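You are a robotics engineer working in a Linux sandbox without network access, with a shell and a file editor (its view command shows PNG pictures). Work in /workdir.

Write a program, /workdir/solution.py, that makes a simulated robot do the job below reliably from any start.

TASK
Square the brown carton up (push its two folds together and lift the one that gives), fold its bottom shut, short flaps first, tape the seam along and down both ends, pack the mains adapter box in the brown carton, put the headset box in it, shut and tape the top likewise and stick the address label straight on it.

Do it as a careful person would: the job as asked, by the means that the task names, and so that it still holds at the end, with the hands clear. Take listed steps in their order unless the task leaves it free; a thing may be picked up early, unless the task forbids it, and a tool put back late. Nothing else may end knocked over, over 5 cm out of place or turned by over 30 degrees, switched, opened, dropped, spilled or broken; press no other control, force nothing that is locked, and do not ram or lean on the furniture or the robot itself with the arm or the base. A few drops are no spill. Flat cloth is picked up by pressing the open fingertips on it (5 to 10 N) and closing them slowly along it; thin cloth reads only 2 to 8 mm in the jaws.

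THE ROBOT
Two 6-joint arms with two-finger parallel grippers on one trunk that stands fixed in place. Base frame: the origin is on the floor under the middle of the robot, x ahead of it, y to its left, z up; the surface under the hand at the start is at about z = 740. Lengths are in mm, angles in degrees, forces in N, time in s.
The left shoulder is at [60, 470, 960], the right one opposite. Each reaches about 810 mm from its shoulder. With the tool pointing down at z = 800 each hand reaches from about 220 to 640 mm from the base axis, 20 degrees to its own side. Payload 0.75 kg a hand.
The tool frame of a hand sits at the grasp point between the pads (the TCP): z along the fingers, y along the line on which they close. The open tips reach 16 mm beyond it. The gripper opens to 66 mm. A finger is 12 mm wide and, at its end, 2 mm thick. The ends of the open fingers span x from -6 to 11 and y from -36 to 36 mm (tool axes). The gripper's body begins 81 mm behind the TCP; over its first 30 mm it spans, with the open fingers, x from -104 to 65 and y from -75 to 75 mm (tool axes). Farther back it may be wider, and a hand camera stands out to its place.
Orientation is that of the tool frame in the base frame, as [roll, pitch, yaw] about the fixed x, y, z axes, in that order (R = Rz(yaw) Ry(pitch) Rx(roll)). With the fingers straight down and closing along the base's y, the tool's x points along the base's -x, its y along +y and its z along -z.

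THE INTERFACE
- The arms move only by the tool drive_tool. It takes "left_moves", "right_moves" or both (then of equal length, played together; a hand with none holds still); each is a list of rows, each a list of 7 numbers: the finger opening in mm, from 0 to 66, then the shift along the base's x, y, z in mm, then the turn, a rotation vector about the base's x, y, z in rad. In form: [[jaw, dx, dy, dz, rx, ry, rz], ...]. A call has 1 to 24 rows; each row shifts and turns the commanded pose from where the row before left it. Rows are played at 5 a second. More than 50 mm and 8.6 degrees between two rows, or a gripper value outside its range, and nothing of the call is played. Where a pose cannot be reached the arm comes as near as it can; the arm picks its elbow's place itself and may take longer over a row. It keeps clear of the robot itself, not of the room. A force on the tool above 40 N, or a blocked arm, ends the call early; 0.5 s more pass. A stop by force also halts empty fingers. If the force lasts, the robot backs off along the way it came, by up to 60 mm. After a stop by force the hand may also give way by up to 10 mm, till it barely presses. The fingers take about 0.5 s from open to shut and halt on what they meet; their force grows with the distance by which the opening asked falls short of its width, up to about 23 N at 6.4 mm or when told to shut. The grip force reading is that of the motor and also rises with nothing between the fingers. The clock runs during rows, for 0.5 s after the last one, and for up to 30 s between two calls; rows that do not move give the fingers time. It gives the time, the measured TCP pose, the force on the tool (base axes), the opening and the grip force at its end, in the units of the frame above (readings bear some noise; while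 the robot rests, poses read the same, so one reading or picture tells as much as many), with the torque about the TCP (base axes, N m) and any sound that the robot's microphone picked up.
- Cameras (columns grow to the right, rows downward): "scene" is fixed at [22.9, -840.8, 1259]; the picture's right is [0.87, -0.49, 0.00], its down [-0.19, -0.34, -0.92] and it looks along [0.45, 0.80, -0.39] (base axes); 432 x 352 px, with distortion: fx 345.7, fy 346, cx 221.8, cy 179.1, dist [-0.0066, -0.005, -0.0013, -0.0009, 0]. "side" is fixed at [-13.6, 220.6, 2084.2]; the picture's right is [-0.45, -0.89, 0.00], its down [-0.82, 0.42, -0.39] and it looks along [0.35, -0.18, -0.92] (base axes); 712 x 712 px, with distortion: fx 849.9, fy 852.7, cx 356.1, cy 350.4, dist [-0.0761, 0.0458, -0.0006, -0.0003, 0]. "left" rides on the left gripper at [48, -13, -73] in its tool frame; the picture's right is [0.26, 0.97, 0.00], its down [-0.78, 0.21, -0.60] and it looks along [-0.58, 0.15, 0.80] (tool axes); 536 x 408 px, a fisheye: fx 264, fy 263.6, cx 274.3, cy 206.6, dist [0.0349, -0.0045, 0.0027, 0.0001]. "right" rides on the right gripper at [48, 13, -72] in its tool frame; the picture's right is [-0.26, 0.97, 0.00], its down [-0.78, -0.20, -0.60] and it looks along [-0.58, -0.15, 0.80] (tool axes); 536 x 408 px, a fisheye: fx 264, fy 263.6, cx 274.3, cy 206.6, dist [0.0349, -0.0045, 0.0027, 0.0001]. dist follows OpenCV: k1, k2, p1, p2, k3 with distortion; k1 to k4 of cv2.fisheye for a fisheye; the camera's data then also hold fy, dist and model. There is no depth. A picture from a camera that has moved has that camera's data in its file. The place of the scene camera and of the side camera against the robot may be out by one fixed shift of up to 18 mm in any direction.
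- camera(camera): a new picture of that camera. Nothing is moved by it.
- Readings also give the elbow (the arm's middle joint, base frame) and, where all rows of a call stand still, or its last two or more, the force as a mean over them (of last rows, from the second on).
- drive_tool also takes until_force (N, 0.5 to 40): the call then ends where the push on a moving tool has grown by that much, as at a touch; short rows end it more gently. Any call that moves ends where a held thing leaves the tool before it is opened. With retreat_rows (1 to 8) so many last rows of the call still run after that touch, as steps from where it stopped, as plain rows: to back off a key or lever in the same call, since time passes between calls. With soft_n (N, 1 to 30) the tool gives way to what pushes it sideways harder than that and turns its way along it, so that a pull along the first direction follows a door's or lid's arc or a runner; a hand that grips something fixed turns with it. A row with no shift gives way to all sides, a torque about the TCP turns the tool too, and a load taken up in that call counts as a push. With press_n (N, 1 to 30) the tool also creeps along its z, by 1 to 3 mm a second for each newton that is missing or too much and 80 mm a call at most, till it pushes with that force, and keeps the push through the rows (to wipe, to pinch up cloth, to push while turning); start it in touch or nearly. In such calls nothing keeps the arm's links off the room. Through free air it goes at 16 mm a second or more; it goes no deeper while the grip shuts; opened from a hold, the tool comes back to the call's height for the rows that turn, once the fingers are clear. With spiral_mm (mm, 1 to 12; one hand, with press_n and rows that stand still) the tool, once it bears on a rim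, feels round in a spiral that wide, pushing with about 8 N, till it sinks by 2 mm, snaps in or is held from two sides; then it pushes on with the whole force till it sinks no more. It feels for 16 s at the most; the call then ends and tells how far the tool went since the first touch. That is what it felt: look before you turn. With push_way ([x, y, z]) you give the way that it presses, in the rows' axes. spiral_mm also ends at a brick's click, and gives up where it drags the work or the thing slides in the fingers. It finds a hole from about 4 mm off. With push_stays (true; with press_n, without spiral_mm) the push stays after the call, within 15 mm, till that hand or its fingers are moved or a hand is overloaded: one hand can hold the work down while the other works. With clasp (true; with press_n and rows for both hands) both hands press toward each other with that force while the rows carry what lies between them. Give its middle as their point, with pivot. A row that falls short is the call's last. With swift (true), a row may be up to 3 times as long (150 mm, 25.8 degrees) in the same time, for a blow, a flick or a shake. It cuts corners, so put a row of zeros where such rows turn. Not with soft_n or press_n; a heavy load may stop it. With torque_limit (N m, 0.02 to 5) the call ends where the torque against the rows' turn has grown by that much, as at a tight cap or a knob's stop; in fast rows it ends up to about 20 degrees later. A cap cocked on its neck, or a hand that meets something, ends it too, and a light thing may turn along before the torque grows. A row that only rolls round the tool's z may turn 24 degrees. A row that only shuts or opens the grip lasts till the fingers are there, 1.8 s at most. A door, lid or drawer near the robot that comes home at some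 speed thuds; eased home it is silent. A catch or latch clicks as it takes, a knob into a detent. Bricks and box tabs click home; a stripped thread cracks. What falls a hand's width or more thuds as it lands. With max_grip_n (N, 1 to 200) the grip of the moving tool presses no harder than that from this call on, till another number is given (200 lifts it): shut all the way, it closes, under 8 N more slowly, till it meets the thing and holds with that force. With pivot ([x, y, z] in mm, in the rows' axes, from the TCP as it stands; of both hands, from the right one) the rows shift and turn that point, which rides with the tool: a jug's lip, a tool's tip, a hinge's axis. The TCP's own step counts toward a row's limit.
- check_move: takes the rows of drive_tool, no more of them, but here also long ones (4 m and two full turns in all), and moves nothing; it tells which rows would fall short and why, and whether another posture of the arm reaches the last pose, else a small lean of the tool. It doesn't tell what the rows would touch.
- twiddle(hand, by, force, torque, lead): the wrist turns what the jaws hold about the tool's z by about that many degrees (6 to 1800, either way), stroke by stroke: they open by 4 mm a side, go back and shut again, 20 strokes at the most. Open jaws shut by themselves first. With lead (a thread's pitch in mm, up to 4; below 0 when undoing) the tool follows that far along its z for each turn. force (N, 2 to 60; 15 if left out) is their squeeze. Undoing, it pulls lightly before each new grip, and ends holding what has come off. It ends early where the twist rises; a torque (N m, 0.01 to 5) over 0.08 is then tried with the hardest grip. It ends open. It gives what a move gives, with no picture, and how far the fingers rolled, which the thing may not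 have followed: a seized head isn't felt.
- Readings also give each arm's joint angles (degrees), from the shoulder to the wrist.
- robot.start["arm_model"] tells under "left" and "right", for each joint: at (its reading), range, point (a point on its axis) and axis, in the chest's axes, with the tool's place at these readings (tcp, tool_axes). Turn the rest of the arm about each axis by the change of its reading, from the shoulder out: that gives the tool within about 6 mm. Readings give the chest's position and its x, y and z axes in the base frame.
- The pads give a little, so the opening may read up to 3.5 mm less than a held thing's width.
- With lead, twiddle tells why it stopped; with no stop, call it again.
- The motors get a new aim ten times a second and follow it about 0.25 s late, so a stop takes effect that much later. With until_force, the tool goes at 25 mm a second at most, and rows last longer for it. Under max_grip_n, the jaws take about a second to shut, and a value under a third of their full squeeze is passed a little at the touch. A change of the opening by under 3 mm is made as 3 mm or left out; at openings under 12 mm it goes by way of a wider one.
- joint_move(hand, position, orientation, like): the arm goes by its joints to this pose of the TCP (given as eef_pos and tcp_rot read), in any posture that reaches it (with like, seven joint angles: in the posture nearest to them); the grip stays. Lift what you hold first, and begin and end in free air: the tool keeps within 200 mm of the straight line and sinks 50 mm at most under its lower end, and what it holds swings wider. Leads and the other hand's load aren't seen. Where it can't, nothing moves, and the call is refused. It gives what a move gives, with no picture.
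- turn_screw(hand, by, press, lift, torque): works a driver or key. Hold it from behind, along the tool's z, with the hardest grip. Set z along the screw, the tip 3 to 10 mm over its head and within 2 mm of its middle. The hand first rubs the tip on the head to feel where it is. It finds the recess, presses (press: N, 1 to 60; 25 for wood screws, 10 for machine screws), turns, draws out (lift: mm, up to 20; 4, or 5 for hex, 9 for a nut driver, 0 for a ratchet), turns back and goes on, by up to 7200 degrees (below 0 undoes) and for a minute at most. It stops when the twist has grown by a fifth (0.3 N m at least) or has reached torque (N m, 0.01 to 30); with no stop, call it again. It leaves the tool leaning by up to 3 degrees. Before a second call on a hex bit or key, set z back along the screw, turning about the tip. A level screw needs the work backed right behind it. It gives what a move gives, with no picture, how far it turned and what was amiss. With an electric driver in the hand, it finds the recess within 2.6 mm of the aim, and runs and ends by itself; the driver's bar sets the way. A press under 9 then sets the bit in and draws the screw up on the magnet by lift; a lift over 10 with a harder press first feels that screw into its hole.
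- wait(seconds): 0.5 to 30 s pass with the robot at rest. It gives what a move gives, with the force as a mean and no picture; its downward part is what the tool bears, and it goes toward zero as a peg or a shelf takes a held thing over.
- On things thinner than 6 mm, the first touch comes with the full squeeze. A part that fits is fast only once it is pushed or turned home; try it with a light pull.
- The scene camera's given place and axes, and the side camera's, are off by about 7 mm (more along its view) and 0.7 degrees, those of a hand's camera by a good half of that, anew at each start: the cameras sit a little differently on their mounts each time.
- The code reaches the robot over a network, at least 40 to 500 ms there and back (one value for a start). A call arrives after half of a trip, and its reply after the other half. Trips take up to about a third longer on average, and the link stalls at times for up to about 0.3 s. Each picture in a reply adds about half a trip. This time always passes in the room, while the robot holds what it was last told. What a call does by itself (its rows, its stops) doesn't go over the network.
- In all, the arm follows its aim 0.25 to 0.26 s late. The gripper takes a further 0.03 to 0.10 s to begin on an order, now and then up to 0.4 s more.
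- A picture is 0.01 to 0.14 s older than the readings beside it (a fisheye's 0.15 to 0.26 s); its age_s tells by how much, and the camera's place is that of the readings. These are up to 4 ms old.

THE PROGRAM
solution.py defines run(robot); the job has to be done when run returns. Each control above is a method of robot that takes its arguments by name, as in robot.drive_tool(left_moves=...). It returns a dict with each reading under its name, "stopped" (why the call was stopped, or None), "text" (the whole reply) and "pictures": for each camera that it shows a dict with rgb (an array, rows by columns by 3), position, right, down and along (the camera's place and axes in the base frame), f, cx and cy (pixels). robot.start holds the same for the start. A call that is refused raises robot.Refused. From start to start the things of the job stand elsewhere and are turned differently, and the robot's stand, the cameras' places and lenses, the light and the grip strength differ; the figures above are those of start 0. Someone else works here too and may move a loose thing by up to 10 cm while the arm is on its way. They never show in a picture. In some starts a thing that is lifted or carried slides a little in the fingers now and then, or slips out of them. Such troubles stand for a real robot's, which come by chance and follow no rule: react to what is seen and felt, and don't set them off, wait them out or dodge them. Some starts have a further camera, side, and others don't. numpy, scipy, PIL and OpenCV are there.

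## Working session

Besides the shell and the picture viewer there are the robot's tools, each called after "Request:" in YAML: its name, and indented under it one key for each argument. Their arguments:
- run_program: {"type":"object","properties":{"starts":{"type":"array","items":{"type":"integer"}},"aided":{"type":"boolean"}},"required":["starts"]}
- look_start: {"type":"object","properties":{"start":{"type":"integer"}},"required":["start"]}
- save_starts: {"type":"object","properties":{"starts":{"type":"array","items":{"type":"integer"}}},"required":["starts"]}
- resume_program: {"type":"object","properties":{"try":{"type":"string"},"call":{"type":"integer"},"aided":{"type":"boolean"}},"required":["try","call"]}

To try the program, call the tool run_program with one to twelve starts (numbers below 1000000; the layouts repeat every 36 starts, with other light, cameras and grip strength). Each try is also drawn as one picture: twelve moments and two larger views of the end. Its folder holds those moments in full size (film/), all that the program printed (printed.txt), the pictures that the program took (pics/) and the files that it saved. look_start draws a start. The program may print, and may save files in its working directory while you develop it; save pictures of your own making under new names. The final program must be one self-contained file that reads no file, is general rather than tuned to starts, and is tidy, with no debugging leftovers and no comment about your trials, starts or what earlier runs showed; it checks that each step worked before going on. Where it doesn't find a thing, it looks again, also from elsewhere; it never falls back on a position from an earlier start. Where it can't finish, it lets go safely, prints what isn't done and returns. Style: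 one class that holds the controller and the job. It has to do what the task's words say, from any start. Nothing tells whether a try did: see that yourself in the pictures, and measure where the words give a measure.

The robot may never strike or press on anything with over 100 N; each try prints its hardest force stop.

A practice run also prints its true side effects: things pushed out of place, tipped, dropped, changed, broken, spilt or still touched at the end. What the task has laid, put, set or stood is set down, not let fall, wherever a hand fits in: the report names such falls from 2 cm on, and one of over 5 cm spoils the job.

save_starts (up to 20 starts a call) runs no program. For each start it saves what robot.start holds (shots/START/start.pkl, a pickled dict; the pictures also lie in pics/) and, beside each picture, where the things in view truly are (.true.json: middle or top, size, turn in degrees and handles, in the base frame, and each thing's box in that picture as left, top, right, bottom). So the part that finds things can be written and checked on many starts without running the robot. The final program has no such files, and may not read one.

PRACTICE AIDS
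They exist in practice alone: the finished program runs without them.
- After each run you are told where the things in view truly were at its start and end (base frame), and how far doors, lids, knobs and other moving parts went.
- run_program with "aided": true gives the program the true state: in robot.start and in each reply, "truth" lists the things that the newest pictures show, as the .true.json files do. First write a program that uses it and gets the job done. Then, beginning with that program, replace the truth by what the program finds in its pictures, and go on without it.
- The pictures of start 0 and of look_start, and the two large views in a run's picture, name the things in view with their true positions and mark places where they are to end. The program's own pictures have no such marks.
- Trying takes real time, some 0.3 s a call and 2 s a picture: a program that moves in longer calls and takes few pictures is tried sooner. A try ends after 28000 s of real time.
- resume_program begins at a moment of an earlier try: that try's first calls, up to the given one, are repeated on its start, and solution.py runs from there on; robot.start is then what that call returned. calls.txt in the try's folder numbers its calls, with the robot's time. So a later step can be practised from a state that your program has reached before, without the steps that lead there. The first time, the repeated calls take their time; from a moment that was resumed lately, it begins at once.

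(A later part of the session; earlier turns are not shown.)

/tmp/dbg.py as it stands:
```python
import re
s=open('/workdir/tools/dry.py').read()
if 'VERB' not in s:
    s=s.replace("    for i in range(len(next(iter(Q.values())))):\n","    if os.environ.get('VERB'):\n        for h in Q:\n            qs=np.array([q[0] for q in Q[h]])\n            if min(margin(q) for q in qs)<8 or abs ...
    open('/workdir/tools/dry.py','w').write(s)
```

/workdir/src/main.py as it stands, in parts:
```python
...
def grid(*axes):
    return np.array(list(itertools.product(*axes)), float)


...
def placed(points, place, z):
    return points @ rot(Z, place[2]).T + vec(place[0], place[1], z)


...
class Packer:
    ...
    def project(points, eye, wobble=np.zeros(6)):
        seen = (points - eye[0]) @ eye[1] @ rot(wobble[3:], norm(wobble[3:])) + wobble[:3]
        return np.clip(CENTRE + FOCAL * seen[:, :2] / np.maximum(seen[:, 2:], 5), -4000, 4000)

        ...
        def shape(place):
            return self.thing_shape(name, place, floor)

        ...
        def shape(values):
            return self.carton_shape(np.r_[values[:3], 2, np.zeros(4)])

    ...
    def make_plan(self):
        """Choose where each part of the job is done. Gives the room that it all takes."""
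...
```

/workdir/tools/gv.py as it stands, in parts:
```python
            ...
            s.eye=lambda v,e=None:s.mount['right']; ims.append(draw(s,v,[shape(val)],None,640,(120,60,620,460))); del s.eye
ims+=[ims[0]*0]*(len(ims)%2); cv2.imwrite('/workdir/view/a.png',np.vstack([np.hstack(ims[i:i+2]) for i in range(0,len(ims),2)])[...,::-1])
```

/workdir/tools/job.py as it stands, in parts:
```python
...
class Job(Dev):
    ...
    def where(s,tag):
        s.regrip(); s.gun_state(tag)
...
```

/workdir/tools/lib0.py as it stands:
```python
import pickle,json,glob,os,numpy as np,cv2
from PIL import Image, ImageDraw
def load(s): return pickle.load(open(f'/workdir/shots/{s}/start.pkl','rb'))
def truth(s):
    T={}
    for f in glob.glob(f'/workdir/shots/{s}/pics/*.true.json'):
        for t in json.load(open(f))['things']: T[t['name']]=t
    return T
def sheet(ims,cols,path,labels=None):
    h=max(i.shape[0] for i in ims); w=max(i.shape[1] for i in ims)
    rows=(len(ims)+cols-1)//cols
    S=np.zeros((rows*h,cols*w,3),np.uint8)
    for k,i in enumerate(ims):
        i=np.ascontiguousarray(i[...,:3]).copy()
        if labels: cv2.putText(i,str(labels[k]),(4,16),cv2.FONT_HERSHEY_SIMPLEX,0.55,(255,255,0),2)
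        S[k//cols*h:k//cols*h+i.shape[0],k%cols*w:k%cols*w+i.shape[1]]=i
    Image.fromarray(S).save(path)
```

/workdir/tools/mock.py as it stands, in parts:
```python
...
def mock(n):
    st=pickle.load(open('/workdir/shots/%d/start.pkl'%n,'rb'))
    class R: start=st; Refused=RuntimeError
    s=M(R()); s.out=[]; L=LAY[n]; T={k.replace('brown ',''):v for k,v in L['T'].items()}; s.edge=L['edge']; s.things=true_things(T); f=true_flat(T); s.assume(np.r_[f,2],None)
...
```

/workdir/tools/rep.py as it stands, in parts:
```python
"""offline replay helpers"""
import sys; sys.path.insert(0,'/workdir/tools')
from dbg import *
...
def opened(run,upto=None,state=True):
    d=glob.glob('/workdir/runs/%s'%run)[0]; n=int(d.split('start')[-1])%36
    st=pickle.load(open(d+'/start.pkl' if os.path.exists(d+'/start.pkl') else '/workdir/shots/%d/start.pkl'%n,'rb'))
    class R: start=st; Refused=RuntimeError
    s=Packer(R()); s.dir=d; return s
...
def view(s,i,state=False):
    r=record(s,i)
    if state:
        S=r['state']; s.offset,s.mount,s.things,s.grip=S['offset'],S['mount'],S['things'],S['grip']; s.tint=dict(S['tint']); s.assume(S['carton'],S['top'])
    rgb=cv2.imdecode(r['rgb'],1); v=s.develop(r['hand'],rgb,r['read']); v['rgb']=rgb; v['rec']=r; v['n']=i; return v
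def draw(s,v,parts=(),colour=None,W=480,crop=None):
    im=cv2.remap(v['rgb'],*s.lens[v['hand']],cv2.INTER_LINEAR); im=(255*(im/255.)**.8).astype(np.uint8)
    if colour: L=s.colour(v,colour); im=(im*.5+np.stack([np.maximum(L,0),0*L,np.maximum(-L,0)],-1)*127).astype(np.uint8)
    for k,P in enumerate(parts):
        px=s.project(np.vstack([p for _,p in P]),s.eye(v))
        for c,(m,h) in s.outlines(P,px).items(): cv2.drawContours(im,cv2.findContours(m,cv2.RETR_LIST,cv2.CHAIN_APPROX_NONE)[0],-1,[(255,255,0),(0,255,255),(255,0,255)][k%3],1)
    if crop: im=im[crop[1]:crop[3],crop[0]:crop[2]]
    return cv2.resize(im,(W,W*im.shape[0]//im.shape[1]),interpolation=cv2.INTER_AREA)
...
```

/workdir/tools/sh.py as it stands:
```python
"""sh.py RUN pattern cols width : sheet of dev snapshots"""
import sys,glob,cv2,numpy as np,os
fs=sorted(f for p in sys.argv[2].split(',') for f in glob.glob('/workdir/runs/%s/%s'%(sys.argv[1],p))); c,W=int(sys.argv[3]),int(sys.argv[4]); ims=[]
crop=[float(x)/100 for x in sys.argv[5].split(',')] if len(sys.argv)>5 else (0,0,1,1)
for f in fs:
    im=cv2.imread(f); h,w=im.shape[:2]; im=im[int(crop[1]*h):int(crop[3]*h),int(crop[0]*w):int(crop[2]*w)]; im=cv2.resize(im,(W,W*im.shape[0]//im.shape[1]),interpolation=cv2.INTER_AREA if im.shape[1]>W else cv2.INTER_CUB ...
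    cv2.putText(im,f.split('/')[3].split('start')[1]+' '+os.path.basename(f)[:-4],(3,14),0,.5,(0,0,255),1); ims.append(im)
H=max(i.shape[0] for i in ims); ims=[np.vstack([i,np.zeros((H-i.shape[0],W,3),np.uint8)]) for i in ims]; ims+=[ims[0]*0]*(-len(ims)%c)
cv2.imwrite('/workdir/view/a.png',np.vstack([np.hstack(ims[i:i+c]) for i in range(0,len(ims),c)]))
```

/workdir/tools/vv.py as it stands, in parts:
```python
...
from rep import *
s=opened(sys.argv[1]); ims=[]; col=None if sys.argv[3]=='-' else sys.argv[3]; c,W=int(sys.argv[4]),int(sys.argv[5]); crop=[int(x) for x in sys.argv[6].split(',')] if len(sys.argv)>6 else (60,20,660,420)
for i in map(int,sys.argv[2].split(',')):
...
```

```bash
cd /workdir; for s in 0 45 62 41 64; do echo "== $s"; grep -v -E ' ck |calib' runs/085_start$s/log.txt | sed "s/array//g; s/('attempt'[^)]*), //; s/RuntimeError//" | cut -c1-260 | head -30; done
```

```text
== 0
  28 find mains adapter box [307.1 114.2 -88.9] err [ 0.3 -0.6 -0.1] (66, 0.63)
  28 find headset box [403.  240.6 -27.6] err [ 0.5  0.5 -0.8] (117, 0.94)
  28 find address label [581.1 139.   13.9] err [-0.6 -1.7 -0.3] (58, 0.17)
  28 find tape gun [ 515.7 -509.9   -0.5] err [-1.1 -0.3  0.4] (330, 0.95)
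  28 opening [-40.   0.  30.  20.] {'mains': 21, 'heads': 18, 'addre': 23}
  28 plan {'bottom': ([370., -95., -48.]), 'packing': ([355., -40., -90.]), 'top': ([370., -95., -48.]), 'opening': ([-40.,   0.,  30.,  20.]), 'standing': ([ 385., -120.])} edge 240.0 cpu 4
  38 find mains adapter box None err None (23, 0.33)
  41 find mains adapter box [306.6 112.6 -90.3] err [-0.3 -2.2 -1.4] (27, 0.93)
  48 FAIL make room ('a move was cut short (stopped in row 5 (left hand): the held thing left the tool; the commanded pose is now the measured one)') [('clear_the_way', 1348), ('park', 1337), ('take_box', 1196), ('move', 292), ('play', 257)] call 34
  48  . fail [ 474.1 -136.2  -87.8] z746 tilt 0  
  55 look [ 474. -136.  -88.    2.    3.    2.    2.    1.] err [-0.3  0.4  0. ] z746  fit (292, 1.0)
  55 opening [-40.   0.  30.  20.] {'mains': 19, 'heads': 18, 'addre': 23}
  55 plan {'bottom': ([370., -95., -48.]), 'packing': ([355., -40., -90.]), 'top': ([370., -95., -48.]), 'opening': ([-40.,   0.,  30.,  20.]), 'standing': ([445., -60.])} edge 240.0 cpu 4
  63 find mains adapter box None err None (26, 0.44)
  66 find mains adapter box [307.  126.7 -92.8] err [ 0.2 -0.1 -0.9] (30, 0.94)
  70 find mains adapter box None err None (23, 0.41)
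  74 find mains adapter box [306.7 125.3 -93. ] err [-0.1 -1.5 -1.1] (27, 0.9)
  81  . take_box [ 474.1 -136.2  -87.8] z746 tilt 0  
  81 park mains adapter box [510. 300. -90.]
  93 look [ 474. -136.  -88.    1.    3.    2.    2.    1.] err [-0.4  0.4 -0. ] z746  fit (290, 1.0)
  93 opening [-40.   0.  30.  20.] {'heads': 18, 'addre': 23}
 102  . drag_motion [ 442.6 -134.8  -90.8] z746 tilt 0  
 106 look [ 442. -135.  -91.    1.    3.    2.    2.    1.] err [-0.2  0.3  0.1] z746  fit (284, 1.0)
 106 opening [-40.   0.  30.  20.] {'heads': 12}
 116  . drag_motion [ 411.1 -133.9  -93.8] z746 tilt 0  
 120 look [ 411. -133.  -94.    1.    3.    2.    2.    1.] err [-0.3  0.8  0. ] z746  fit (285, 0.99)
 120 opening [ 0.  0. 30. 20.] {'heads': 14, 'addre': 19}
 127 glance push_folds [ 412. -133.  -94.    3.    1.    2.    1.    0.] err [1.3 0.6 0.1] was [-0.3  0.8  0. ] (305, 0.99) 
 146  . push_folds [ 411.1 -133.9  -93.8] z746 tilt 0  
 153 look [ 411. -133.  -94.    2.    0.    0.    0.    0.] err [ 0.   1.1 -0. ] z746  fit (283, 1.0)
== 45
  28 find mains adapter box [490.2   0.8  -6.1] err [-1.5  1.   0.4] (206, 0.77)
  28 find headset box [438.9 102.6   2.6] err [-3.3  1.5 -0. ] (123, 0.84)
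  28 find address label [579.7 119.8  11.8] err [-6.   1.3  1.2] (35, 0.12)
  28 find tape gun [ 503.  -598.2    8. ] err [4.1 0.4 1.4] (326, 0.95)
  28 opening [-80.  80.  30.  20.] {'mains': -24, 'heads': 15, 'tape ': 16}
  28 plan {'bottom': ([405., -95., -52.]), 'packing': ([ 405.,  -10., -106.]), 'top': ([405., -95., -48.]), 'opening': ([-80.,  80.,  30.,  20.]), 'standing': ([420., -60.])} edge 290.0 cpu 7
  41 find mains adapter box [488.    2.7  -5.6] err [-3.7  2.9  0.9] (49, 0.75)
  47  . take_box [ 502.4 -276.5  -81.4] z746 tilt 0  
  47 park mains adapter box [720. 240. -45.]
  55 FAIL make room ("there is no way within the arms' reach") [('clear_the_way', 1348), ('park', 1333), ('choose', 409), ('expect', 337)] call 36
  55  . fail [ 502.4 -276.5  -81.4] z746 tilt 0  
  64 look [ 502. -276.  -81.    1.    3.   -3.   -2.    0.] err [-0.5  0.8  0.1] z746  fit (297, 0.98)
  64 opening [-80.  80.  30.  20.] {'heads': 16, 'tape ': 17}
  64 plan {'bottom': ([405., -95., -52.]), 'packing': ([ 405.,  -10., -106.]), 'top': ([405., -95., -48.]), 'opening': ([-80.,  80.,  30.,  20.]), 'standing': ([420., -60.])} edge 290.0 cpu 6
  64 FAIL make room ("there is no way within the arms' reach") [('clear_the_way', 1348), ('park', 1333), ('choose', 409), ('expect', 337)] call 43
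  64  . fail [ 502.4 -276.5  -81.4] z746 tilt 0  
  75 look [ 502. -276.  -81.    1.    3.   -3.   -1.    0.] err [-0.1  0.6  0.1] z746  fit (298, 0.98)
  75 opening [-80.  80.  30.  20.] {'heads': 16, 'tape ': 17}
  75 plan {'bottom': ([405., -95., -52.]), 'packing': ([ 405.,  -10., -106.]), 'top': ([405., -95., -48.]), 'opening': ([-80.,  80.,  30.,  20.]), 'standing': ([420., -60.])} edge 290.0 cpu 6
  75 FAIL make room ("there is no way within the arms' reach") [('clear_the_way', 1348), ('park', 1333), ('choose', 409), ('expect', 337)] call 50
  75  . fail [ 502.4 -276.5  -81.4] z746 tilt 0  
  75 end cpu 22 MB 192
== 62
  28 find mains adapter box [341.7 190.7  35. ] err [0.6 1.9 0.4] (81, 0.84)
  28 find headset box [478.5 136.5  69.1] err [ 0.8  0.2 -0.5] (227, 0.99)
  28 find address label [608.9 174.9   9.7] err [-2.3 -0.7  0.1] (136, 0.55)
  28 find tape gun [ 541.7 -397.8   30.3] err [-1.5  0.3  0.7] (76, 0.23)
  28 opening [ 0.  0. 30. 20.] {'heads': -4, 'tape ': 15}
  28 plan {'bottom': ([405., -95., -52.]), 'packing': ([ 405.,  -10., -106.]), 'top': ([405., -95., -48.]), 'opening': ([ 0.,  0., 30., 20.]), 'standing': ([420., -60.])} edge 290.0 cpu 5
  28 FAIL make room ("there is no way within the arms' reach") [('clear_the_way', 1348), ('park', 1333), ('choose', 409), ('expect', 337)] call 25
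  28  . fail [ 426.4 -127.8  -96.4] z746 tilt 0  
  42 look [ 426. -127.  -96.    2.    3.    3.    1.    1.] err [-0.8  0.8  0. ] z746  fit (284, 0.98)
  42 opening [ 0.  0. 30. 20.] {'heads': -5, 'tape ': 15}
  42 plan {'bottom': ([405., -95., -52.]), 'packing': ([ 405.,  -10., -106.]), 'top': ([405., -95., -48.]), 'opening': ([ 0.,  0., 30., 20.]), 'standing': ([420., -60.])} edge 290.0 cpu 5
  42 FAIL make room ("there is no way within the arms' reach") [('clear_the_way', 1348), ('park', 1333), ('choose', 409), ('expect', 337)] call 32
  42  . fail [ 426.4 -127.8  -96.4] z746 tilt 0  
  52 look [ 426. -127.  -96.    2.    3.    3.    1.    1.] err [-0.7  0.7  0. ] z746  fit (282, 0.98)
  52 opening [ 0.  0. 30. 20.] {'heads': -5, 'tape ': 15}
  52 plan {'bottom': ([405., -95., -52.]), 'packing': ([ 405.,  -10., -106.]), 'top': ([405., -95., -48.]), 'opening': ([ 0.,  0., 30., 20.]), 'standing': ([420., -60.])} edge 290.0 cpu 5
  52 FAIL make room ("there is no way within the arms' reach") [('clear_the_way', 1348), ('park', 1333), ('choose', 409), ('expect', 337)] call 39
  52  . fail [ 426.4 -127.8  -96.4] z746 tilt 0  
  52 end cpu 17 MB 193
== 41
  36 find mains adapter box [255.1 134.1  48.9] err [ 1.  -0.   0.5] (61, 0.74)
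  36 find headset box [273.1 254.5  -2.1] err [ 1.9 -0.4  0.4] (59, 0.94)
  36 find address label [537.4 200.5  13.7] err [-1.3 -2.   0.2] (47, 0.12)
  36 find tape gun [ 393.8 -440.8   32.8] err [-1.2  0.4  0.3] (293, 0.91)
  36 opening [-80.   0.  30.   5.] {'mains': -25, 'addre': 20, 'stand': -2}
  36 plan {'bottom': ([370., -95., -48.]), 'packing': ([355., -40., -90.]), 'top': ([370., -95., -48.]), 'opening': ([-80.,   0.,  30.,   5.]), 'standing': ([340.,   0.])} edge 190.0 cpu 3
  48 find mains adapter box None err None (7, 0.11)
  54 find mains adapter box None err None (14, 0.45)
  58 find mains adapter box None err None (7, 0.2)
  62 find mains adapter box None err None (0, 0.0)
  67 find mains adapter box None err None (0, 0.0)
  73 find mains adapter box None err None (0, 0.0)
  73 FAIL make room ('the mains adapter box is not to be seen') [('clear_the_way', 1348), ('park', 1337), ('take_box', 1190), ('close_in', 807), ('look_for', 801)] call 43
  73  . fail [ 416.8  -68.9 -100.5] z746 tilt 0  
  83 look [ 416.  -70. -100.    2.    1.    3.    1.    3.] err [-0.5 -0.6  0. ] z746  fit (281, 1.0)
  83 opening [-80.   0.  30.   5.] {'mains': -25, 'addre': 20, 'stand': -2}
  83 plan {'bottom': ([370., -95., -48.]), 'packing': ([355., -40., -90.]), 'top': ([370., -95., -48.]), 'opening': ([-80.,   0.,  30.,   5.]), 'standing': ([340.,   0.])} edge 190.0 cpu 3
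  92 find mains adapter box None err None (8, 0.14)
  98 find mains adapter box None err None (14, 0.5)
 102 find mains adapter box None err None (7, 0.18)
 106 find mains adapter box None err None (0, 0.0)
 110 find mains adapter box None err None (0, 0.0)
 117 find mains adapter box None err None (0, 0.0)
 117 FAIL make room ('the mains adapter box is not to be seen') [('clear_the_way', 1348), ('park', 1337), ('take_box', 1190), ('close_in', 807), ('look_for', 801)] call 68
 117  . fail [ 416.8  -68.9 -100.5] z746 tilt 0  
 126 look [ 416.  -69. -101.    2.    1.    3.    1.    3.] err [-0.9 -0.4 -0. ] z746  fit (286, 0.99)
 126 opening [-80.   0.  30.   5.] {'mains': -25, 'addre': 21, 'stand': -3}
 126 plan {'bottom': ([370., -95., -48.]), 'packing': ([355., -40., -90.]), 'top': ([370., -95., -48.]), 'opening': ([-80.,   0.,  30.,   5.]), 'standing': ([340.,   0.])} edge 190.0 cpu 4
 136 find mains adapter box None err None (9, 0.14)
 141 find mains adapter box None err None (13, 0.39)
== 64
  38  . fail [ 426.5 -275.   -86. ] z746 tilt 0  
  83  . fail [ 426.5 -275.   -86. ] z746 tilt 0  
 127  . fail [ 426.5 -275.   -86. ] z746 tilt 0  
 127 end cpu 3 MB 187
```

```bash
cd /workdir; cat > tools/vb.py <<'EOF'
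"""vb.py colour cols W RUN:view ... : raw and colour map side by side"""
import sys; sys.path.insert(0,'/workdir/tools')
from rep import *
col=sys.argv[1]; c,W=int(sys.argv[2]),int(sys.argv[3]); ims=[]; crop=[int(x) for x in os.environ.get('CROP','60,20,660,420').split(',')]
for a in sys.argv[4:]:
    r,vs=a.split(':'); s=opened(r)
    for i in map(int,vs.split(',')):
        v=view(s,i,True)
        for k in ([None] if col=='-' else [col[1:]] if col[0]=='+' else [None,col]):
            im=draw(s,v,[],k,W,crop); cv2.putText(im,r[9:]+':%d'%i,(3,14),0,.5,(255,0,0),1); ims.append(im)
ims+=[ims[0]*0]*(-len(ims)%c)
cv2.imwrite('/workdir/view/a.png',np.vstack([np.hstack(ims[i:i+c]) for i in range(0,len(ims),c)])[...,::-1])
EOF
python3 tools/vb.py teal 4 380 085_start41:13,14 085_start0:13,14
```

```text
(no output)
```

View /workdir/view/a.png

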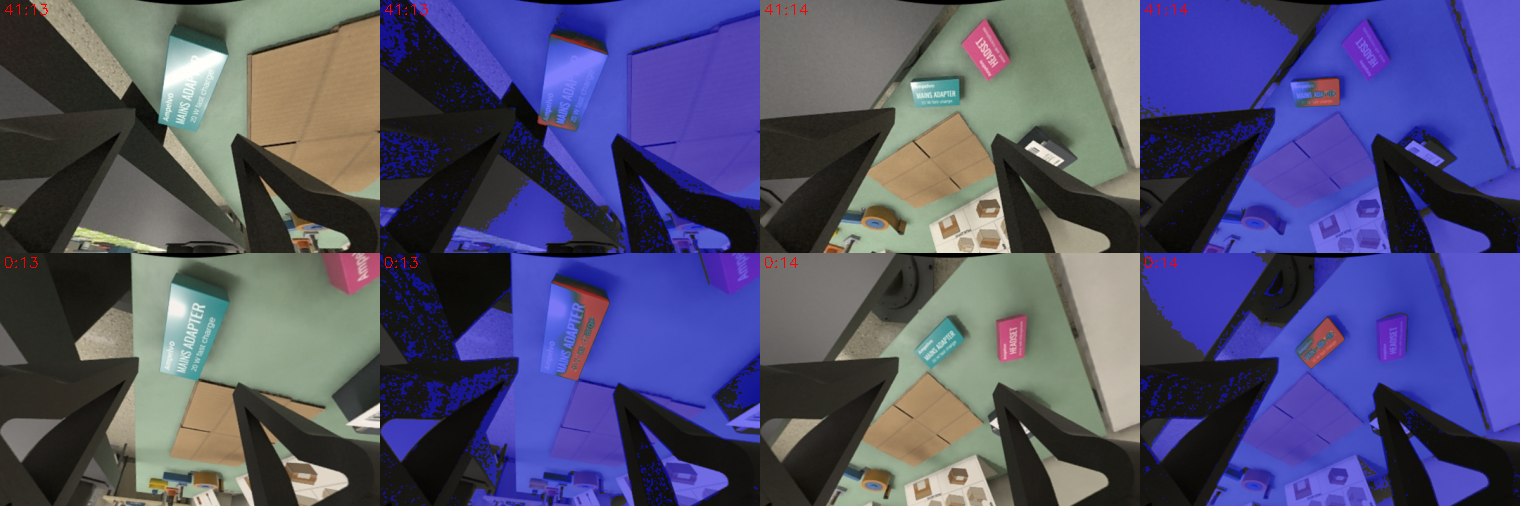

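```bash
cd /workdir; cat > /tmp/a.py <<'EOF'
import sys; sys.path.insert(0,'/workdir/tools')
from rep import *
np.set_printoptions(precision=2)
for r,i in(('085_start41',13),('085_start0',13),('085_start41',14),('085_start45',13),('085_start12',13)):
    s=opened(r); v=view(s,i,True); P=s.things[ADAPTER]; e=s.eye(v); print(r,i)
    for name,pts in(('top',grid(np.linspace(-44,44,30),np.linspace(-22,22,14),(776,))),('round',np.vstack([grid(np.linspace(-75,75,30),(-55,55),(740,)),grid((-80,80),np.linspace(-50,50,14),(740,))]))):
        px=s.project(placed(pts,P,0),e).round().astype(int).clip(0,(719,519)); h=v['hue'][:,px[:,1],px[:,0]]
        if name=='top':
            o=np.argsort(h[0]); print(' top',*[np.median(h[:,k],1) for k in np.array_split(o,7)])
        else:
            h=h[:,h[2]>-1.2]; o=np.argsort(h[1]); print(' rnd',*[np.median(h[:,k],1) for k in np.array_split(o,7)])
EOF
python3 /tmp/a.py; python3 tools/vb.py +card 4 380 085_start64:1,2,3,4,5,6,7,8,9,10,11,12
```

```text
085_start41 13
 top [-0.4   0.2   0.04] [-0.16  0.19  0.16] [-0.07  0.19  0.25] [-0.02  0.19  0.32] [0.02 0.19 0.38] [0.08 0.19 0.47] [0.16 0.2  0.55]
 rnd [ 0.01  0.01 -0.31] [ 0.01  0.03 -0.1 ] [ 0.02  0.03 -0.02] [0.03 0.04 0.11] [0.03 0.05 0.08] [0.04 0.05 0.08] [-0.49  0.2  -0.01]
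085_start0 13
 top [-0.74  0.19 -0.11] [-0.5   0.18 -0.06] [-0.23  0.17  0.08] [-0.13  0.17  0.14] [-0.07  0.17  0.21] [-0.02  0.17  0.27] [0.05 0.17 0.37]
 rnd [-0.01 -0.03 -0.21] [-0.    0.   -0.07] [-0.    0.01 -0.06] [0.   0.02 0.03] [0.02 0.03 0.02] [0.02 0.04 0.02] [-0.07  0.06  0.04]
085_start41 14
 top [-0.83  0.2  -0.09] [-0.69  0.2  -0.04] [-0.5   0.2   0.01] [-0.35  0.19  0.1 ] [-0.25  0.19  0.17] [-0.13  0.18  0.25] [-0.03  0.18  0.36]
 rnd [-0.    0.01 -0.03] [-0.    0.02 -0.03] [ 0.01  0.02 -0.03] [ 0.02  0.03 -0.16] [ 0.02  0.03 -0.05] [0.02 0.04 0.09] [ 0.03  0.05 -0.  ]
085_start45 13
 top [-1.1   0.18 -0.24] [-0.84  0.17 -0.24] [-0.75  0.17 -0.35] [-0.65  0.16 -0.38] [-0.43  0.15 -0.26] [-0.22  0.14 -0.14] [-0.07  0.13  0.02]
 rnd [-0.03 -0.03 -0.43] [-0.02 -0.02 -0.25] [-0.02 -0.01 -0.16] [-0.02 -0.01 -0.06] [-0.02 -0.   -0.07] [-0.01  0.   -0.05] [ 0.    0.01 -0.02]
085_start12 13
 top [-1.2   0.18 -0.15] [-1.12  0.17 -0.21] [-0.98  0.16 -0.28] [-0.84  0.15 -0.41] [-0.63  0.15 -0.18] [-0.28  0.14 -0.01] [-0.11  0.15  0.16]
 rnd [-0.03 -0.06 -0.26] [-0.03 -0.05 -0.35] [-0.02 -0.04 -0.11] [-0.02 -0.02 -0.01] [-0.02 -0.01  0.03] [-0.01 -0.    0.07] [-0.63  0.11 -0.46]
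```

View /workdir/view/a.png

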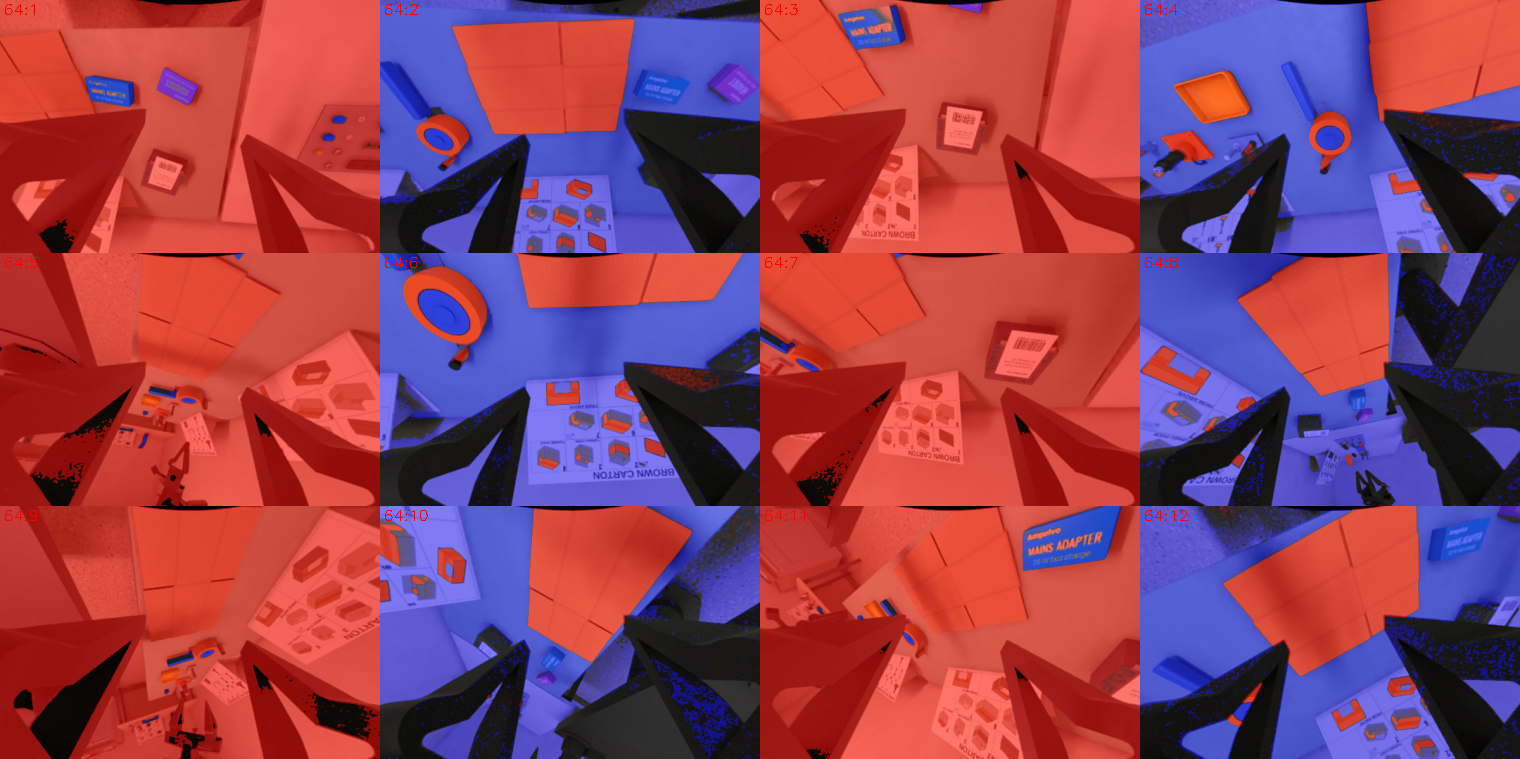

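```bash
cd /workdir; cat > /tmp/a.py <<'EOF'
import sys; sys.path.insert(0,'/workdir/tools')
from rep import *
ims=[]
for r in('085_start62','085_start45','085_start12','085_start31'):
    s=opened(r); s.__dict__.update({k:v for k,v in pickle.load(open(s.dir+'/ck_0.pkl','rb')).items() if k in s.__dict__}); room=s.make_plan()
    V=[view(s,i) for i in range(1,13)]
    xs,ys=np.arange(900,100,-2.),np.arange(700,-500,-2.); cells=grid(xs,ys,(TABLE,)); acc=[]
    for v in V:
        e=s.eye(v); px=np.where(((cells-e[0])@e[1][:,2:]>20),s.project(cells,e),-9).reshape(len(xs),-1,2).astype(np.float32)
        im=cv2.remap(cv2.remap(v['rgb'],*s.lens[v['hand']],1),px,None,1).astype(float); im[im.max(2)<45]=np.nan; acc.append(im)
    im=np.nan_to_num(np.nanmedian(acc,0)).astype(np.uint8); P=lambda p:(int((700-p[1])/2),int((900-p[0])/2))
    for p in s.free[(s.free%20==0).all(1)]: cv2.circle(im,P(p),1,(0,0,255),-1)
    for p in room[room[:,2]<TABLE+60]: cv2.circle(im,P(p),1,(255,0,0),-1)
    cv2.polylines(im,[np.array([P((x,y)) for y,x in zip(*s.backdrop)])],False,(255,255,0)); ims.append(im)
cv2.imwrite('/workdir/view/a.png',np.vstack([np.hstack(ims[:2]),np.hstack(ims[2:])])[...,::-1])
EOF
python3 /tmp/a.py 2>&1 | grep -v -i -E 'warn|nanmedian'
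```

```text
(no output)
```

View /workdir/view/a.png

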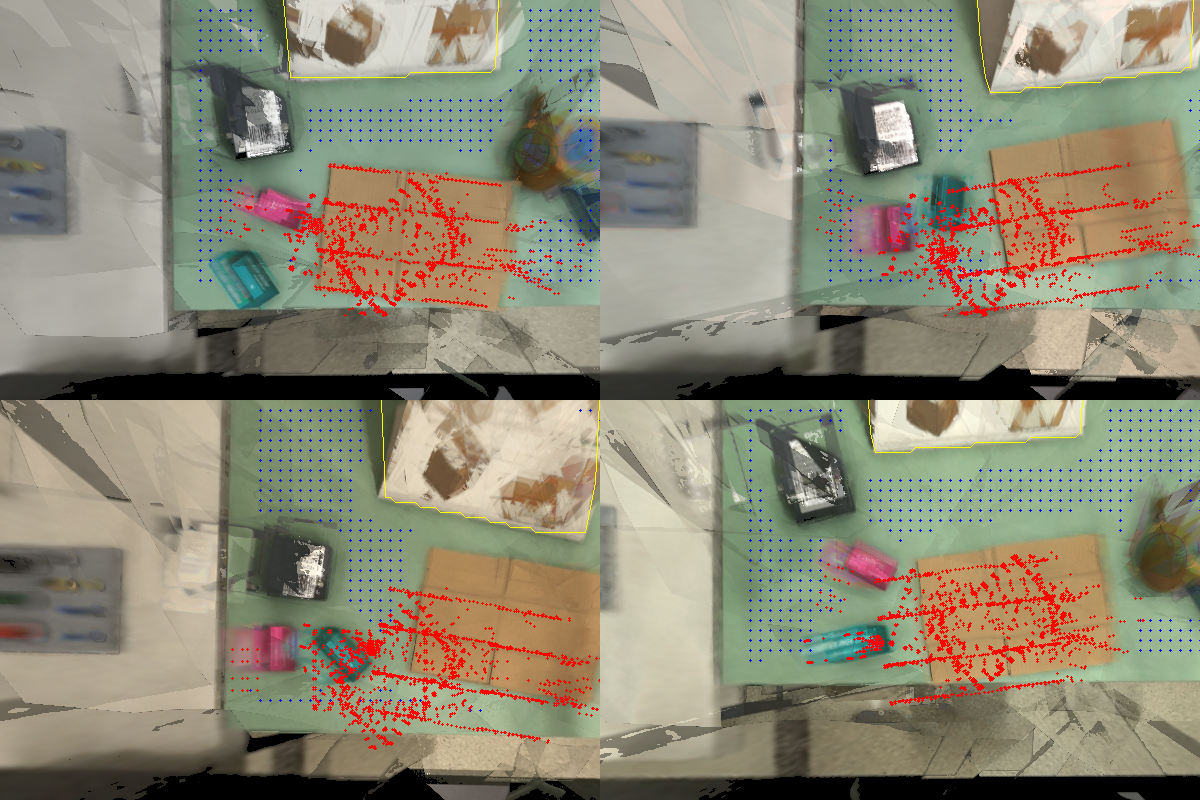

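```bash
cd /workdir; cat > tools/lg.sh <<'EOF'
#!/bin/bash
# lg.sh RUN from_t to_t [exclude regex]
awk -v a=$2 -v b=$3 '$1>=a && $1<=b' /workdir/runs/$1/log.txt | grep -v -E " ck |calib|plan ${4:+|$4}" | sed "s/array//g; s/('attempt'[^)]*), //; s/RuntimeError//; s/\. / /g; s/\.\]/]/g; s/  */ /g; s/\[ /[/g; s/ \]/]/g; s/, ('move'.*)\]/]/; s/bb90 fb90 lb90 rb90/B/; s/mains adapter box/ADP/g; s/headset box/HDS/g; s/tilt 0//" | cut -c1-${W:-210}
EOF
chmod +x tools/lg.sh; echo == 0; tools/lg.sh 085_start0 153 260; echo == 12; tools/lg.sh 085_start12 480 610 lag; echo == 31; tools/lg.sh 085_start31 190 290
```

```text
== 0
 153 look [411 -133 -94 2 0 0 0 0] err [0 1.1 -0] z746 fit (283, 1.0)
 153 opening [0 0 30 20] {'heads': 13, 'addre': 18}
 160 glance push_folds [412 -133 -94 2 -0 0 0 -0] err [1.1 0.7 0.1] was [0 1.1 -0] (305, 1.0) 
 179 push_folds [411.1 -133.9 -93.8] z746  
 186 look [411 -134 -94 2 0 0 0 0] err [0.4 0.4 -0.2] z746 fit (274, 0.99)
 186 opening [0 0 30 20] {'heads': 13, 'addre': 18}
 192 glance push_folds [413 -133 -94 2 0 0 0 0] err [2.1 0.7 0.1] was [0.4 0.4 -0.2] (307, 1.0) 
 196 FAIL open the carton ('a hand cannot get down to the table') [('open_carton', 1361), ('push_folds', 850), ('expect', 337)] call 121
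 196 fail [411.1 -133.9 -93.8] z746  
 208 look [411 -133 -94 2 3 3 2 1] err [0.2 0.7 -0] z746 fit (288, 1.0)
 211 look [411 -133 -94 2 3 3 2 1] err [-0.2 0.5 -0.1] z746 fit (282, 1.0)
 211 opening [0 0 30 20] {'heads': 14, 'addre': 19}
 218 glance push_folds [412 -133 -94 3 1 3 1 0] err [1.1 0.9 0.1] was [-0.2 0.5 -0.1] (303, 1.0) 
 237 push_folds [411.1 -133.9 -93.8] z746  
 244 look [411 -133 -94 1 0 0 0 0] err [-0.1 0.9 -0.1] z746 fit (281, 1.0)
 244 opening [0 0 30 20] {'heads': 13, 'addre': 18}
 251 glance push_folds [412 -133 -94 2 0 0 0 -0] err [0.9 0.9 0.1] was [-0.1 0.9 -0.1] (307, 1.0) 
 254 FAIL open the carton ('a hand cannot get down to the table') [('open_carton', 1361), ('push_folds', 850), ('expect', 337)] call 154
 254 fail [411.1 -133.9 -93.8] z746  
 254 end cpu 13 MB 194
== 12
 486 packed ADP True [37 4 -77] -93.0 0
 490 look [375 -40 -92 88 -12 -0 -9 0] err [2.9 -0.2 -0.6] z792 B bt-10 ft-10 lw92 fit (206, 0.91)
 495 packed HDS False [-182 21 -86] 1.0 0
 503 find HDS [398.6 136.1 -0.7] err [-1.9 -0.2 -0.8] (63, 1.0)
 503 FAIL pack the HDS ('the left arm cannot reach [387 138 854]') [('<lambda>', 1511), ('pack', 1439), ('take_box', 1192)] call 248
 503 fail [372.1 -40.2 -90.9] z792 tilt 90 B bt-10 ft-10 lw92 
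 513 look [375 -41 -92 88 6 -0 -9 1] err [2.8 -0.3 -0.7] z792 B bt-10 ft-10 lw92 fit (209, 0.95)
 518 packed HDS False [-182 21 -86] 1.0 0
 527 find HDS [400.7 138.8 -0.7] err [0.3 2.5 -0.7] (63, 1.0)
 539 take_box [355.8 -87.9 -122.9] z792 tilt 90 B bt-10 ft-10 lt-8 lw92 
 548 FAIL pack the HDS ('a move was cut short (stopped in row 8 (left hand): the force on the tool passed its limit at 40 N (the readings are from after the stop); the commanded pose is now the measured one)') 
 548 fail [364 -50.1 -121.9] z792 tilt 90 B bt-12 ft-10 lt-9 lw92 
 568 packed HDS True [-53 20 -40] 53.0 94
 572 look [369 -47 -122 88 -11 -1 -9 -7] err [3.9 1.1 -0.1] z792 B bt-11 ft-10 lt-9 lw92 fit (201, 0.93)
 577 glance fold_short_flaps [365 -47 -122 88 -11 -0 -11 -9] err [-0 1 -0] was [3.9 1.1 -0.1] (155, 0.94) B bt-11 ft-10 lt-9 lw92
 598 look [374 -103 -45 88 -12 56 -9 57] err [3 1.1 -0.1] z792 B bt-11 ft-10 lt40 rt50 lw92 fit (246, 0.97)
 601 glance take [373 -103 -45 88 -10 52 -10 57] err [1.5 0.6 -0] was [3 1.1 -0.1] (89, 0.89) B bt-11 ft-10 lt40 rt50 lw92
 604 FAIL shut and tape the top ('a long flap is not between the fingers') [('shut_and_tape', 1406), ('fold_long_flaps', 979), ('take', 973), ('expect', 337)] call 302
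 604 fail [372.5 -107.2 -44.9] z792 tilt 90 B bt-11 ft-9 lt40 rt50 lw92 
 604 end cpu 16 MB 196
== 31
 194 glance fold_short_flaps [455 -96 -55 71 1 -0 -1 -0] err [0.8 0.9 0.6] was [1.4 -0.8 0.7] (362, 0.9) lw71
 211 look [459 -109 -49 86 -0 56 0 57] err [0.7 0.5 0.6] z866 lb52 rb53 lw86 fit (223, 0.92)
 215 glance take [459 -109 -49 86 -1 55 -0 57] err [0.6 0.1 0.6] was [0.7 0.5 0.6] (83, 0.8) lb52 rb53 lw86
 248 glance take [464 -113 -46 88 -0 90 92 90] err [-5 2 1.1] was [-9.8 6.4 -2.4] (156, 0.87) bb90 lb90 rb90 lw92
 264 fold_long_flaps [482.6 -98.9 -48.7] z864 tilt 91 bb54 fb7 lb128 rb86 bt19 ft-11 lw92 
 272 look [464 -111 -48 90 5 90 88 90] err [-18.2 -11.8 0.6] z864 bb54 lb128 rb86 bt19 ft-11 lw92 fit (176, 0.77)
 272 FAIL shut and tape the bottom ('a long flap is not down') [('shut_and_tape', 1408), ('expect', 337)] call 149
 272 fail [482.1 -98.9 -48.7] z864 tilt 91 bb54 lb128 rb86 bt19 ft-11 lw92 
 281 look [503 -85 -47 93 0 90 49 90] err [1.8 -0.2 0.1] z866 bb49 lb90 rb85 bt8 lw92 fit (224, 0.92)
 281 FAIL shut and tape the bottom ('the right arm cannot reach [551 -74 1026]') [('shut_and_tape', 1406), ('fold_long_flaps', 989), ('swing', 305), ('solve', 189)] call 156
 281 fail [501.1 -84.8 -46.7] z866 tilt 90 bb49 lb90 rb85 bt8 lw92 
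 287 look [503 -85 -47 93 -1 90 50 90] err [1.6 -0.3 -0.1] z866 bb49 lb90 rb85 bt8 lw92 fit (216, 0.89)
 287 FAIL shut and tape the bottom ('the right arm cannot reach [550 -75 1026]') [('shut_and_tape', 1406), ('fold_long_flaps', 989), ('swing', 305), ('solve', 189)] call 163
 287 fail [501.1 -84.8 -46.7] z866 tilt 90 bb49 lb90 rb85 bt8 lw92 
 287 end cpu 14 MB 193
```

```bash
cd /workdir; echo == 39; tools/lg.sh 085_start39 520 730 ' \. '; echo == 56; tools/lg.sh 085_start56 440 600 'lag|glance'; echo == 58; tools/lg.sh 085_start58 740 830 lag; python3 tools/sh.py '085_start0' 's1[05]*fail*side*,s*push_folds*' 4 400 >/dev/null; ls runs/085_start0/*.jpg | xargs -n1 basename | tr '\n' ' '
```

```text
== 39
 544 glance take [415 -99 -42 90 -10 90 90 90] err [2.6 -1.1 -0.7] was [-8.6 0.4 -4.9] (133, 0.91) B bt-11 ft90 lt90 rt90 lw91
 557 FAIL shut and tape the top ('a move was cut short (stopped in row 7 (left hand): the force on the tool passed its limit at 50 N (the readings are from after the stop); the commanded pose is now the measure
 566 look [412 -98 -42 89 45 90 79 90] err [2.8 2 0.2] z792 B bt48 ft52 lt87 rt88 lw91 fit (261, 0.96)
 591 look [411 -98 -42 88 86 90 90 90] err [2.4 2.4 0.4] z792 B bt90 ft90 lt90 rt90 lw91 fit (253, 1.0)
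 596 find tape gun [598.1 -486.1 -16.5] err [-1.3 -2 0.1] (81, 0.94)
 598 find tape gun [598.7 -486.8 -16.7] err [-0.7 -2.7 -0] (83, 0.94)
 618 grip [-39.9 -16.5 1.6] beta 52.5 y [-0.0, -1.0, 0.0] (94, 0.86)
 622 lag right [-1.5 -0.5 -10.3] at [125 6 -58] rip, snap, rip
 630 lag right [-6.9 10.3 6.7] at [104 6 15] snap, rip, rip
 631 lag right [-7.6 13.7 16.1] at [104 6 8] 
 632 lag right [-7.4 12.7 16] at [104 6 -2] snap
 632 FAIL shut and tape the top ('the roller does not meet the carton') [('shut_and_tape', 1412), ('tape_motion', 1104), ('feel', 1094)] call 357
 660 look [412 -99 -42 89 84 90 85 90] err [3 1.4 0.2] z792 B bt90 ft90 lt90 rt90 lw91 fit (254, 0.93)
 685 look [412 -98 -42 88 86 90 86 90] err [2.7 2 0.2] z792 B bt90 ft90 lt90 rt90 lw91 fit (233, 0.94)
 690 find tape gun [596.9 -478.5 -16.1] err [-0.4 -2.4 -0.5] (84, 0.93)
 692 find tape gun [597.4 -478.8 -16.1] err [0 -2.7 -0.4] (83, 0.94)
 712 grip [-41.6 -16.5 -0] beta 52.8 y [-0.0, -1.0, 0.0] (83, 0.86)
 716 lag right [-1.3 -1.1 -11.5] at [125 6 -58] rip
 724 lag right [-6.6 8.8 5.8] at [104 6 15] rip, rip
 725 lag right [-7.5 11.8 15.3] at [104 6 9] 
 726 lag right [-7.7 12.1 15.8] at [104 6 -1] snap
 726 FAIL shut and tape the top ('the roller does not meet the carton') [('shut_and_tape', 1412), ('tape_motion', 1104), ('feel', 1094)] call 409
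 726 end cpu 16 MB 191
== 56
 444 find HDS [329 123.8 -39.6] err [1.9 -2.8 -0.5] (57, 1.0)
 446 FAIL pack the HDS ('a move was cut short (stopped in row 3 (left hand): the force on the tool passed its limit at 40 N (the readings are from after the stop); the commanded pose is now the measured one)') 
 446 fail [357.9 -53 -97.1] z792 tilt 90 B bt-12 ft-11 lw92 
 456 look [361 -54 -98 87 6 -1 -10 1] err [3.4 -0.2 -0.6] z792 B bt-11 ft-11 lw92 fit (186, 0.87)
 461 packed HDS False [-178 -52 -86] -39.0 0
 468 find HDS [329.2 124.3 -39.4] err [2.1 -2.3 -0.3] (65, 1.0)
 473 take_box [357.9 -53.5 -97.1] z792 tilt 90 B bt-11 ft-11 lw92 
 489 packed HDS True [-53 11 -79] 82.0 0
 492 look [364 -53 -99 87 7 -1 -10 1] err [3 -0.5 -0.5] z792 B bt-11 ft-11 lw92 fit (195, 0.87)
 514 look [369 -100 -47 88 -12 56 -10 56] err [2.3 0.5 -0.7] z792 B bt-11 ft-11 lt46 rt50 lw92 fit (242, 0.93)
 551 FAIL shut and tape the top ('a long flap is not between the fingers') [('shut_and_tape', 1406), ('fold_long_flaps', 996), ('take', 973), ('expect', 337)] call 304
 551 fail [368.9 -139.5 -27.1] z794 tilt 89 B bt-11 ft-11 lt55 rt61 lw87 
 560 look [385 -114 -42 92 -12 90 -2 90] err [2.4 0.4 0.2] z792 B bt-11 lt55 rt49 lw87 fit (246, 0.91)
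== 58
 740 FAIL stick the label on ('a move was cut short (stopped in row 3 (left hand): the force on the tool passed its limit at 40 N (the readings are from after the stop); the commanded pose is now the measured o
 740 fail [419.5 -137.5 -44.6] z792 tilt 90 B bt90 ft90 lt90 rt90 lw92 
 752 look [423 -137 -44 87 85 90 86 90] err [3.7 0.1 0.4] z792 B bt90 ft90 lt90 rt90 lw92 fit (248, 0.89)
 763 find address label [571.6 39.9 9.3] err [-0.8 -1.1 -1.1] (49, 1.0)
 776 pull_label [436.6 -143.4 -52.6] z792 tilt 90 B bt90 ft90 lt90 rt90 lw92 
 820 look [440 -145 -53 87 85 90 86 90] err [3.7 -1.3 -0.2] z792 B bt90 ft90 lt90 rt90 lw92 fit (258, 0.91)
 820 find address label None err None (0, 0.0)
 820 FAIL stick the label on ('the label is not on the carton') [('stick_label', 1461), ('expect', 337)] call 430
 820 fail [436.6 -143.4 -52.6] z792 tilt 90 B bt90 ft90 lt90 rt90 lw92 
 820 end cpu 24 MB 198
s034_fail_scene.jpg s035_fail_side.jpg s056_take_box_scene.jpg s069_drag_motion_scene.jpg s078_drag_motion_scene.jpg s094_push_folds_scene.jpg s110_push_folds_scene.jpg s121_fail_scene.jpg s122_fail_side.jpg s143_push_folds_scene.jpg s154_fail_scene.jpg s155_fail_side.jpg 
```

```bash
cd /workdir; for s in 12 56 58 39; do echo == $s; tools/lg.sh 085_start$s 0 900 | grep -E 'lag|grip| tape [0-9?]' | sed 's/lag right//; s/ y \[.*\]//' | cut -c1-75 | head -22 | paste - - ; done; grep -h -E 'FAIL shut' runs/085_start39/log.txt | head -1 | cut -c180-400; tools/lg.sh 085_start56 514 551
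```

```text
== 12
 295 grip [-48.6 -16.5 -5] beta 53.4 (57, 0.8)	 300  [-1.8 2.9 0.1] at [125 6 -58] 
 308  [-0.7 -1 -2.3] at [105 6 15] rip, riprip	 312  [-6.1 1.7 1.2] at [52 6 17] rip, rip
 328  [-4.8 -0.6 2.5] at [-85 8 16] rip, rip, riprip, rip	 336  [1.4 2.3 0.1] at [-125 9 -9] riprip
 383 tape 999999999999999999999 99999999999100100 99999999997200000 B lw92 	
== 56
 244 grip [-46 -16.5 -10.4] beta 49.6 (61, 0.84)	 248  [1.6 3.8 -1.2] at [125 6 -58] 
 256  [-3.9 -1.4 -3.7] at [101 6 15] rip, riprip	 260  [-7.5 2.9 1] at [48 6 19] rip, rip
 276  [-7.4 -2.5 3] at [-87 8 18] rip, rip, riprip, rip	 282  [-3.6 1.6 -1.1] at [-127 9 -8] riprip
 327 tape 999999999999999999999 99999999999200000 99999999997110000 B lw92 	 653 grip [-50.3 -16.5 -4.4] beta 52.6 (71, 0.8)
 657  [1.9 -2 -5.7] at [125 6 -58] rip	 665  [-0.8 -7.1 -5.6] at [101 6 15] snap, rip, rip
 666  [-1.2 3.2 0.5] at [101 6 21] 	 669  [-4 -1.2 2.4] at [48 6 20] rip
 686  [-6 -5.2 -2.3] at [-87 8 18] riprip, rip, riprip, rip	 692  [4 -2.5 -3.4] at [-127 9 -3] riprip
 736 tape 999999999999999999999 99999999999999999 99999999999999999 B bt90 	
== 58
 290 grip [-45.4 -16.5 -10] beta 49.3 (79, 0.8)	 294  [3.3 1.5 -3.8] at [125 6 -58] 
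 302  [-1.1 -3.4 -3] at [100 6 15] rip, riprip	 305  [-4.8 0.5 0.1] at [47 6 18] rip, rip
 321  [-3.2 -2.2 3] at [-88 8 18] rip, rip, rip, riprip	 328  [-6.5 1.2 -4.3] at [-128 9 -8] riprip
 329  [-3.1 1.4 -1.6] at [-122 9 -8] rip	 373 tape 999999999999999999999 99999999999300000 99999999997300000 B lw92 
 610 grip [-44.3 -16.5 -12] beta 48.2 (81, 0.84)	 613  [-1.1 1.1 -1.3] at [125 6 -58] rip
 622  [-1.7 -5.8 -3.2] at [104 6 15] rip, snap, rip, riprip	 624  [-3.5 -0.5 0.6] at [51 6 18] rip, rip
 641  [-4.5 -2.4 4.6] at [-85 8 18] rip, rip, rip, riprip, rip	 648  [-5.3 -1.8 -3.2] at [-125 9 -10] riprip
 649  [-1.9 1.7 -0] at [-120 9 -10] rip	 691 tape 999999999999999999999 99999999988888776 99999999999999988 B bt90 
== 39
 276 grip [-43.4 -16.5 -9.4] beta 50.4 (79, 0.81)	 280  [-0.2 2 -2.4] at [125 6 -58] 
 288  [-1.9 -3.3 -3] at [103 6 15] rip, riprip	 291  [-8 0.5 1.1] at [50 6 18] rip
 307  [-7.1 -2.2 2.8] at [-85 8 17] riprip, rip, riprip, rip	 314  [1.1 3.3 -0.9] at [-125 9 -9] riprip
 349 tape 999999999999999999999 99999999999200000 99999999998200000 B lw92 	 618 grip [-39.9 -16.5 1.6] beta 52.5 (94, 0.86)
 622  [-1.5 -0.5 -10.3] at [125 6 -58] rip, snap, rip	 630  [-6.9 10.3 6.7] at [104 6 15] snap, rip, rip
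 631  [-7.6 13.7 16.1] at [104 6 8] 	 632  [-7.4 12.7 16] at [104 6 -2] snap
 712 grip [-41.6 -16.5 -0] beta 52.8 (83, 0.86)	 716  [-1.3 -1.1 -11.5] at [125 6 -58] rip
 724  [-6.6 8.8 5.8] at [104 6 15] rip, rip	 725  [-7.5 11.8 15.3] at [104 6 9] 
 726  [-7.7 12.1 15.8] at [104 6 -1] snap	
top); the commanded pose is now the measured one)') [('shut_and_tape', 1406), ('fold_long_flaps', 1001), ('move', 292), ('play', 257)] call 311
 514 look [369 -100 -47 88 -12 56 -10 56] err [2.3 0.5 -0.7] z792 B bt-11 ft-11 lt46 rt50 lw92 fit (242, 0.93)
 517 glance take [366 -100 -47 88 -11 53 -11 56] err [-0 0.2 -0.7] was [2.3 0.5 -0.7] (65, 0.81) B bt-11 ft-11 lt46 rt50 lw92
 548 glance take [370 -140 -29 91 -9 90 91 90] err [1.3 0 -1.5] was [-0.1 40.5 -19.7] (84, 0.65) B bt-11 ft-11 lt55 rt61 lw87
 551 FAIL shut and tape the top ('a long flap is not between the fingers') [('shut_and_tape', 1406), ('fold_long_flaps', 996), ('take', 973), ('expect', 337)] call 304
 551 fail [368.9 -139.5 -27.1] z794 tilt 89 B bt-11 ft-11 lt55 rt61 lw87 
```

```bash
cd /workdir; cat > /tmp/a.py <<'EOF'
import cv2,numpy as np
R='/workdir/runs/085_start'
import glob
fs=[R+'0/s122_fail_side.jpg',R+'0/s121_fail_scene.jpg',sorted(glob.glob(R+'31/*fold_long*'))[0],sorted(glob.glob(R+'56/*fail_scene*'))[1],sorted(glob.glob(R+'39/*fail_scene*'))[0],sorted(glob.glob(R+'58/*fail_scene*'))[0]]
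ims=[]
for f in fs:
    im=cv2.imread(f); h,w=im.shape[:2]
    im=im[100:500,100:600] if 'side' in f else im[60:290,70:360]
    ims.append(cv2.resize(im,(500,400),interpolation=cv2.INTER_CUBIC))
cv2.imwrite('/workdir/view/a.png',np.vstack([np.hstack(ims[:3]),np.hstack(ims[3:])]))
EOF
python3 /tmp/a.py
```

```text
(no output)
```

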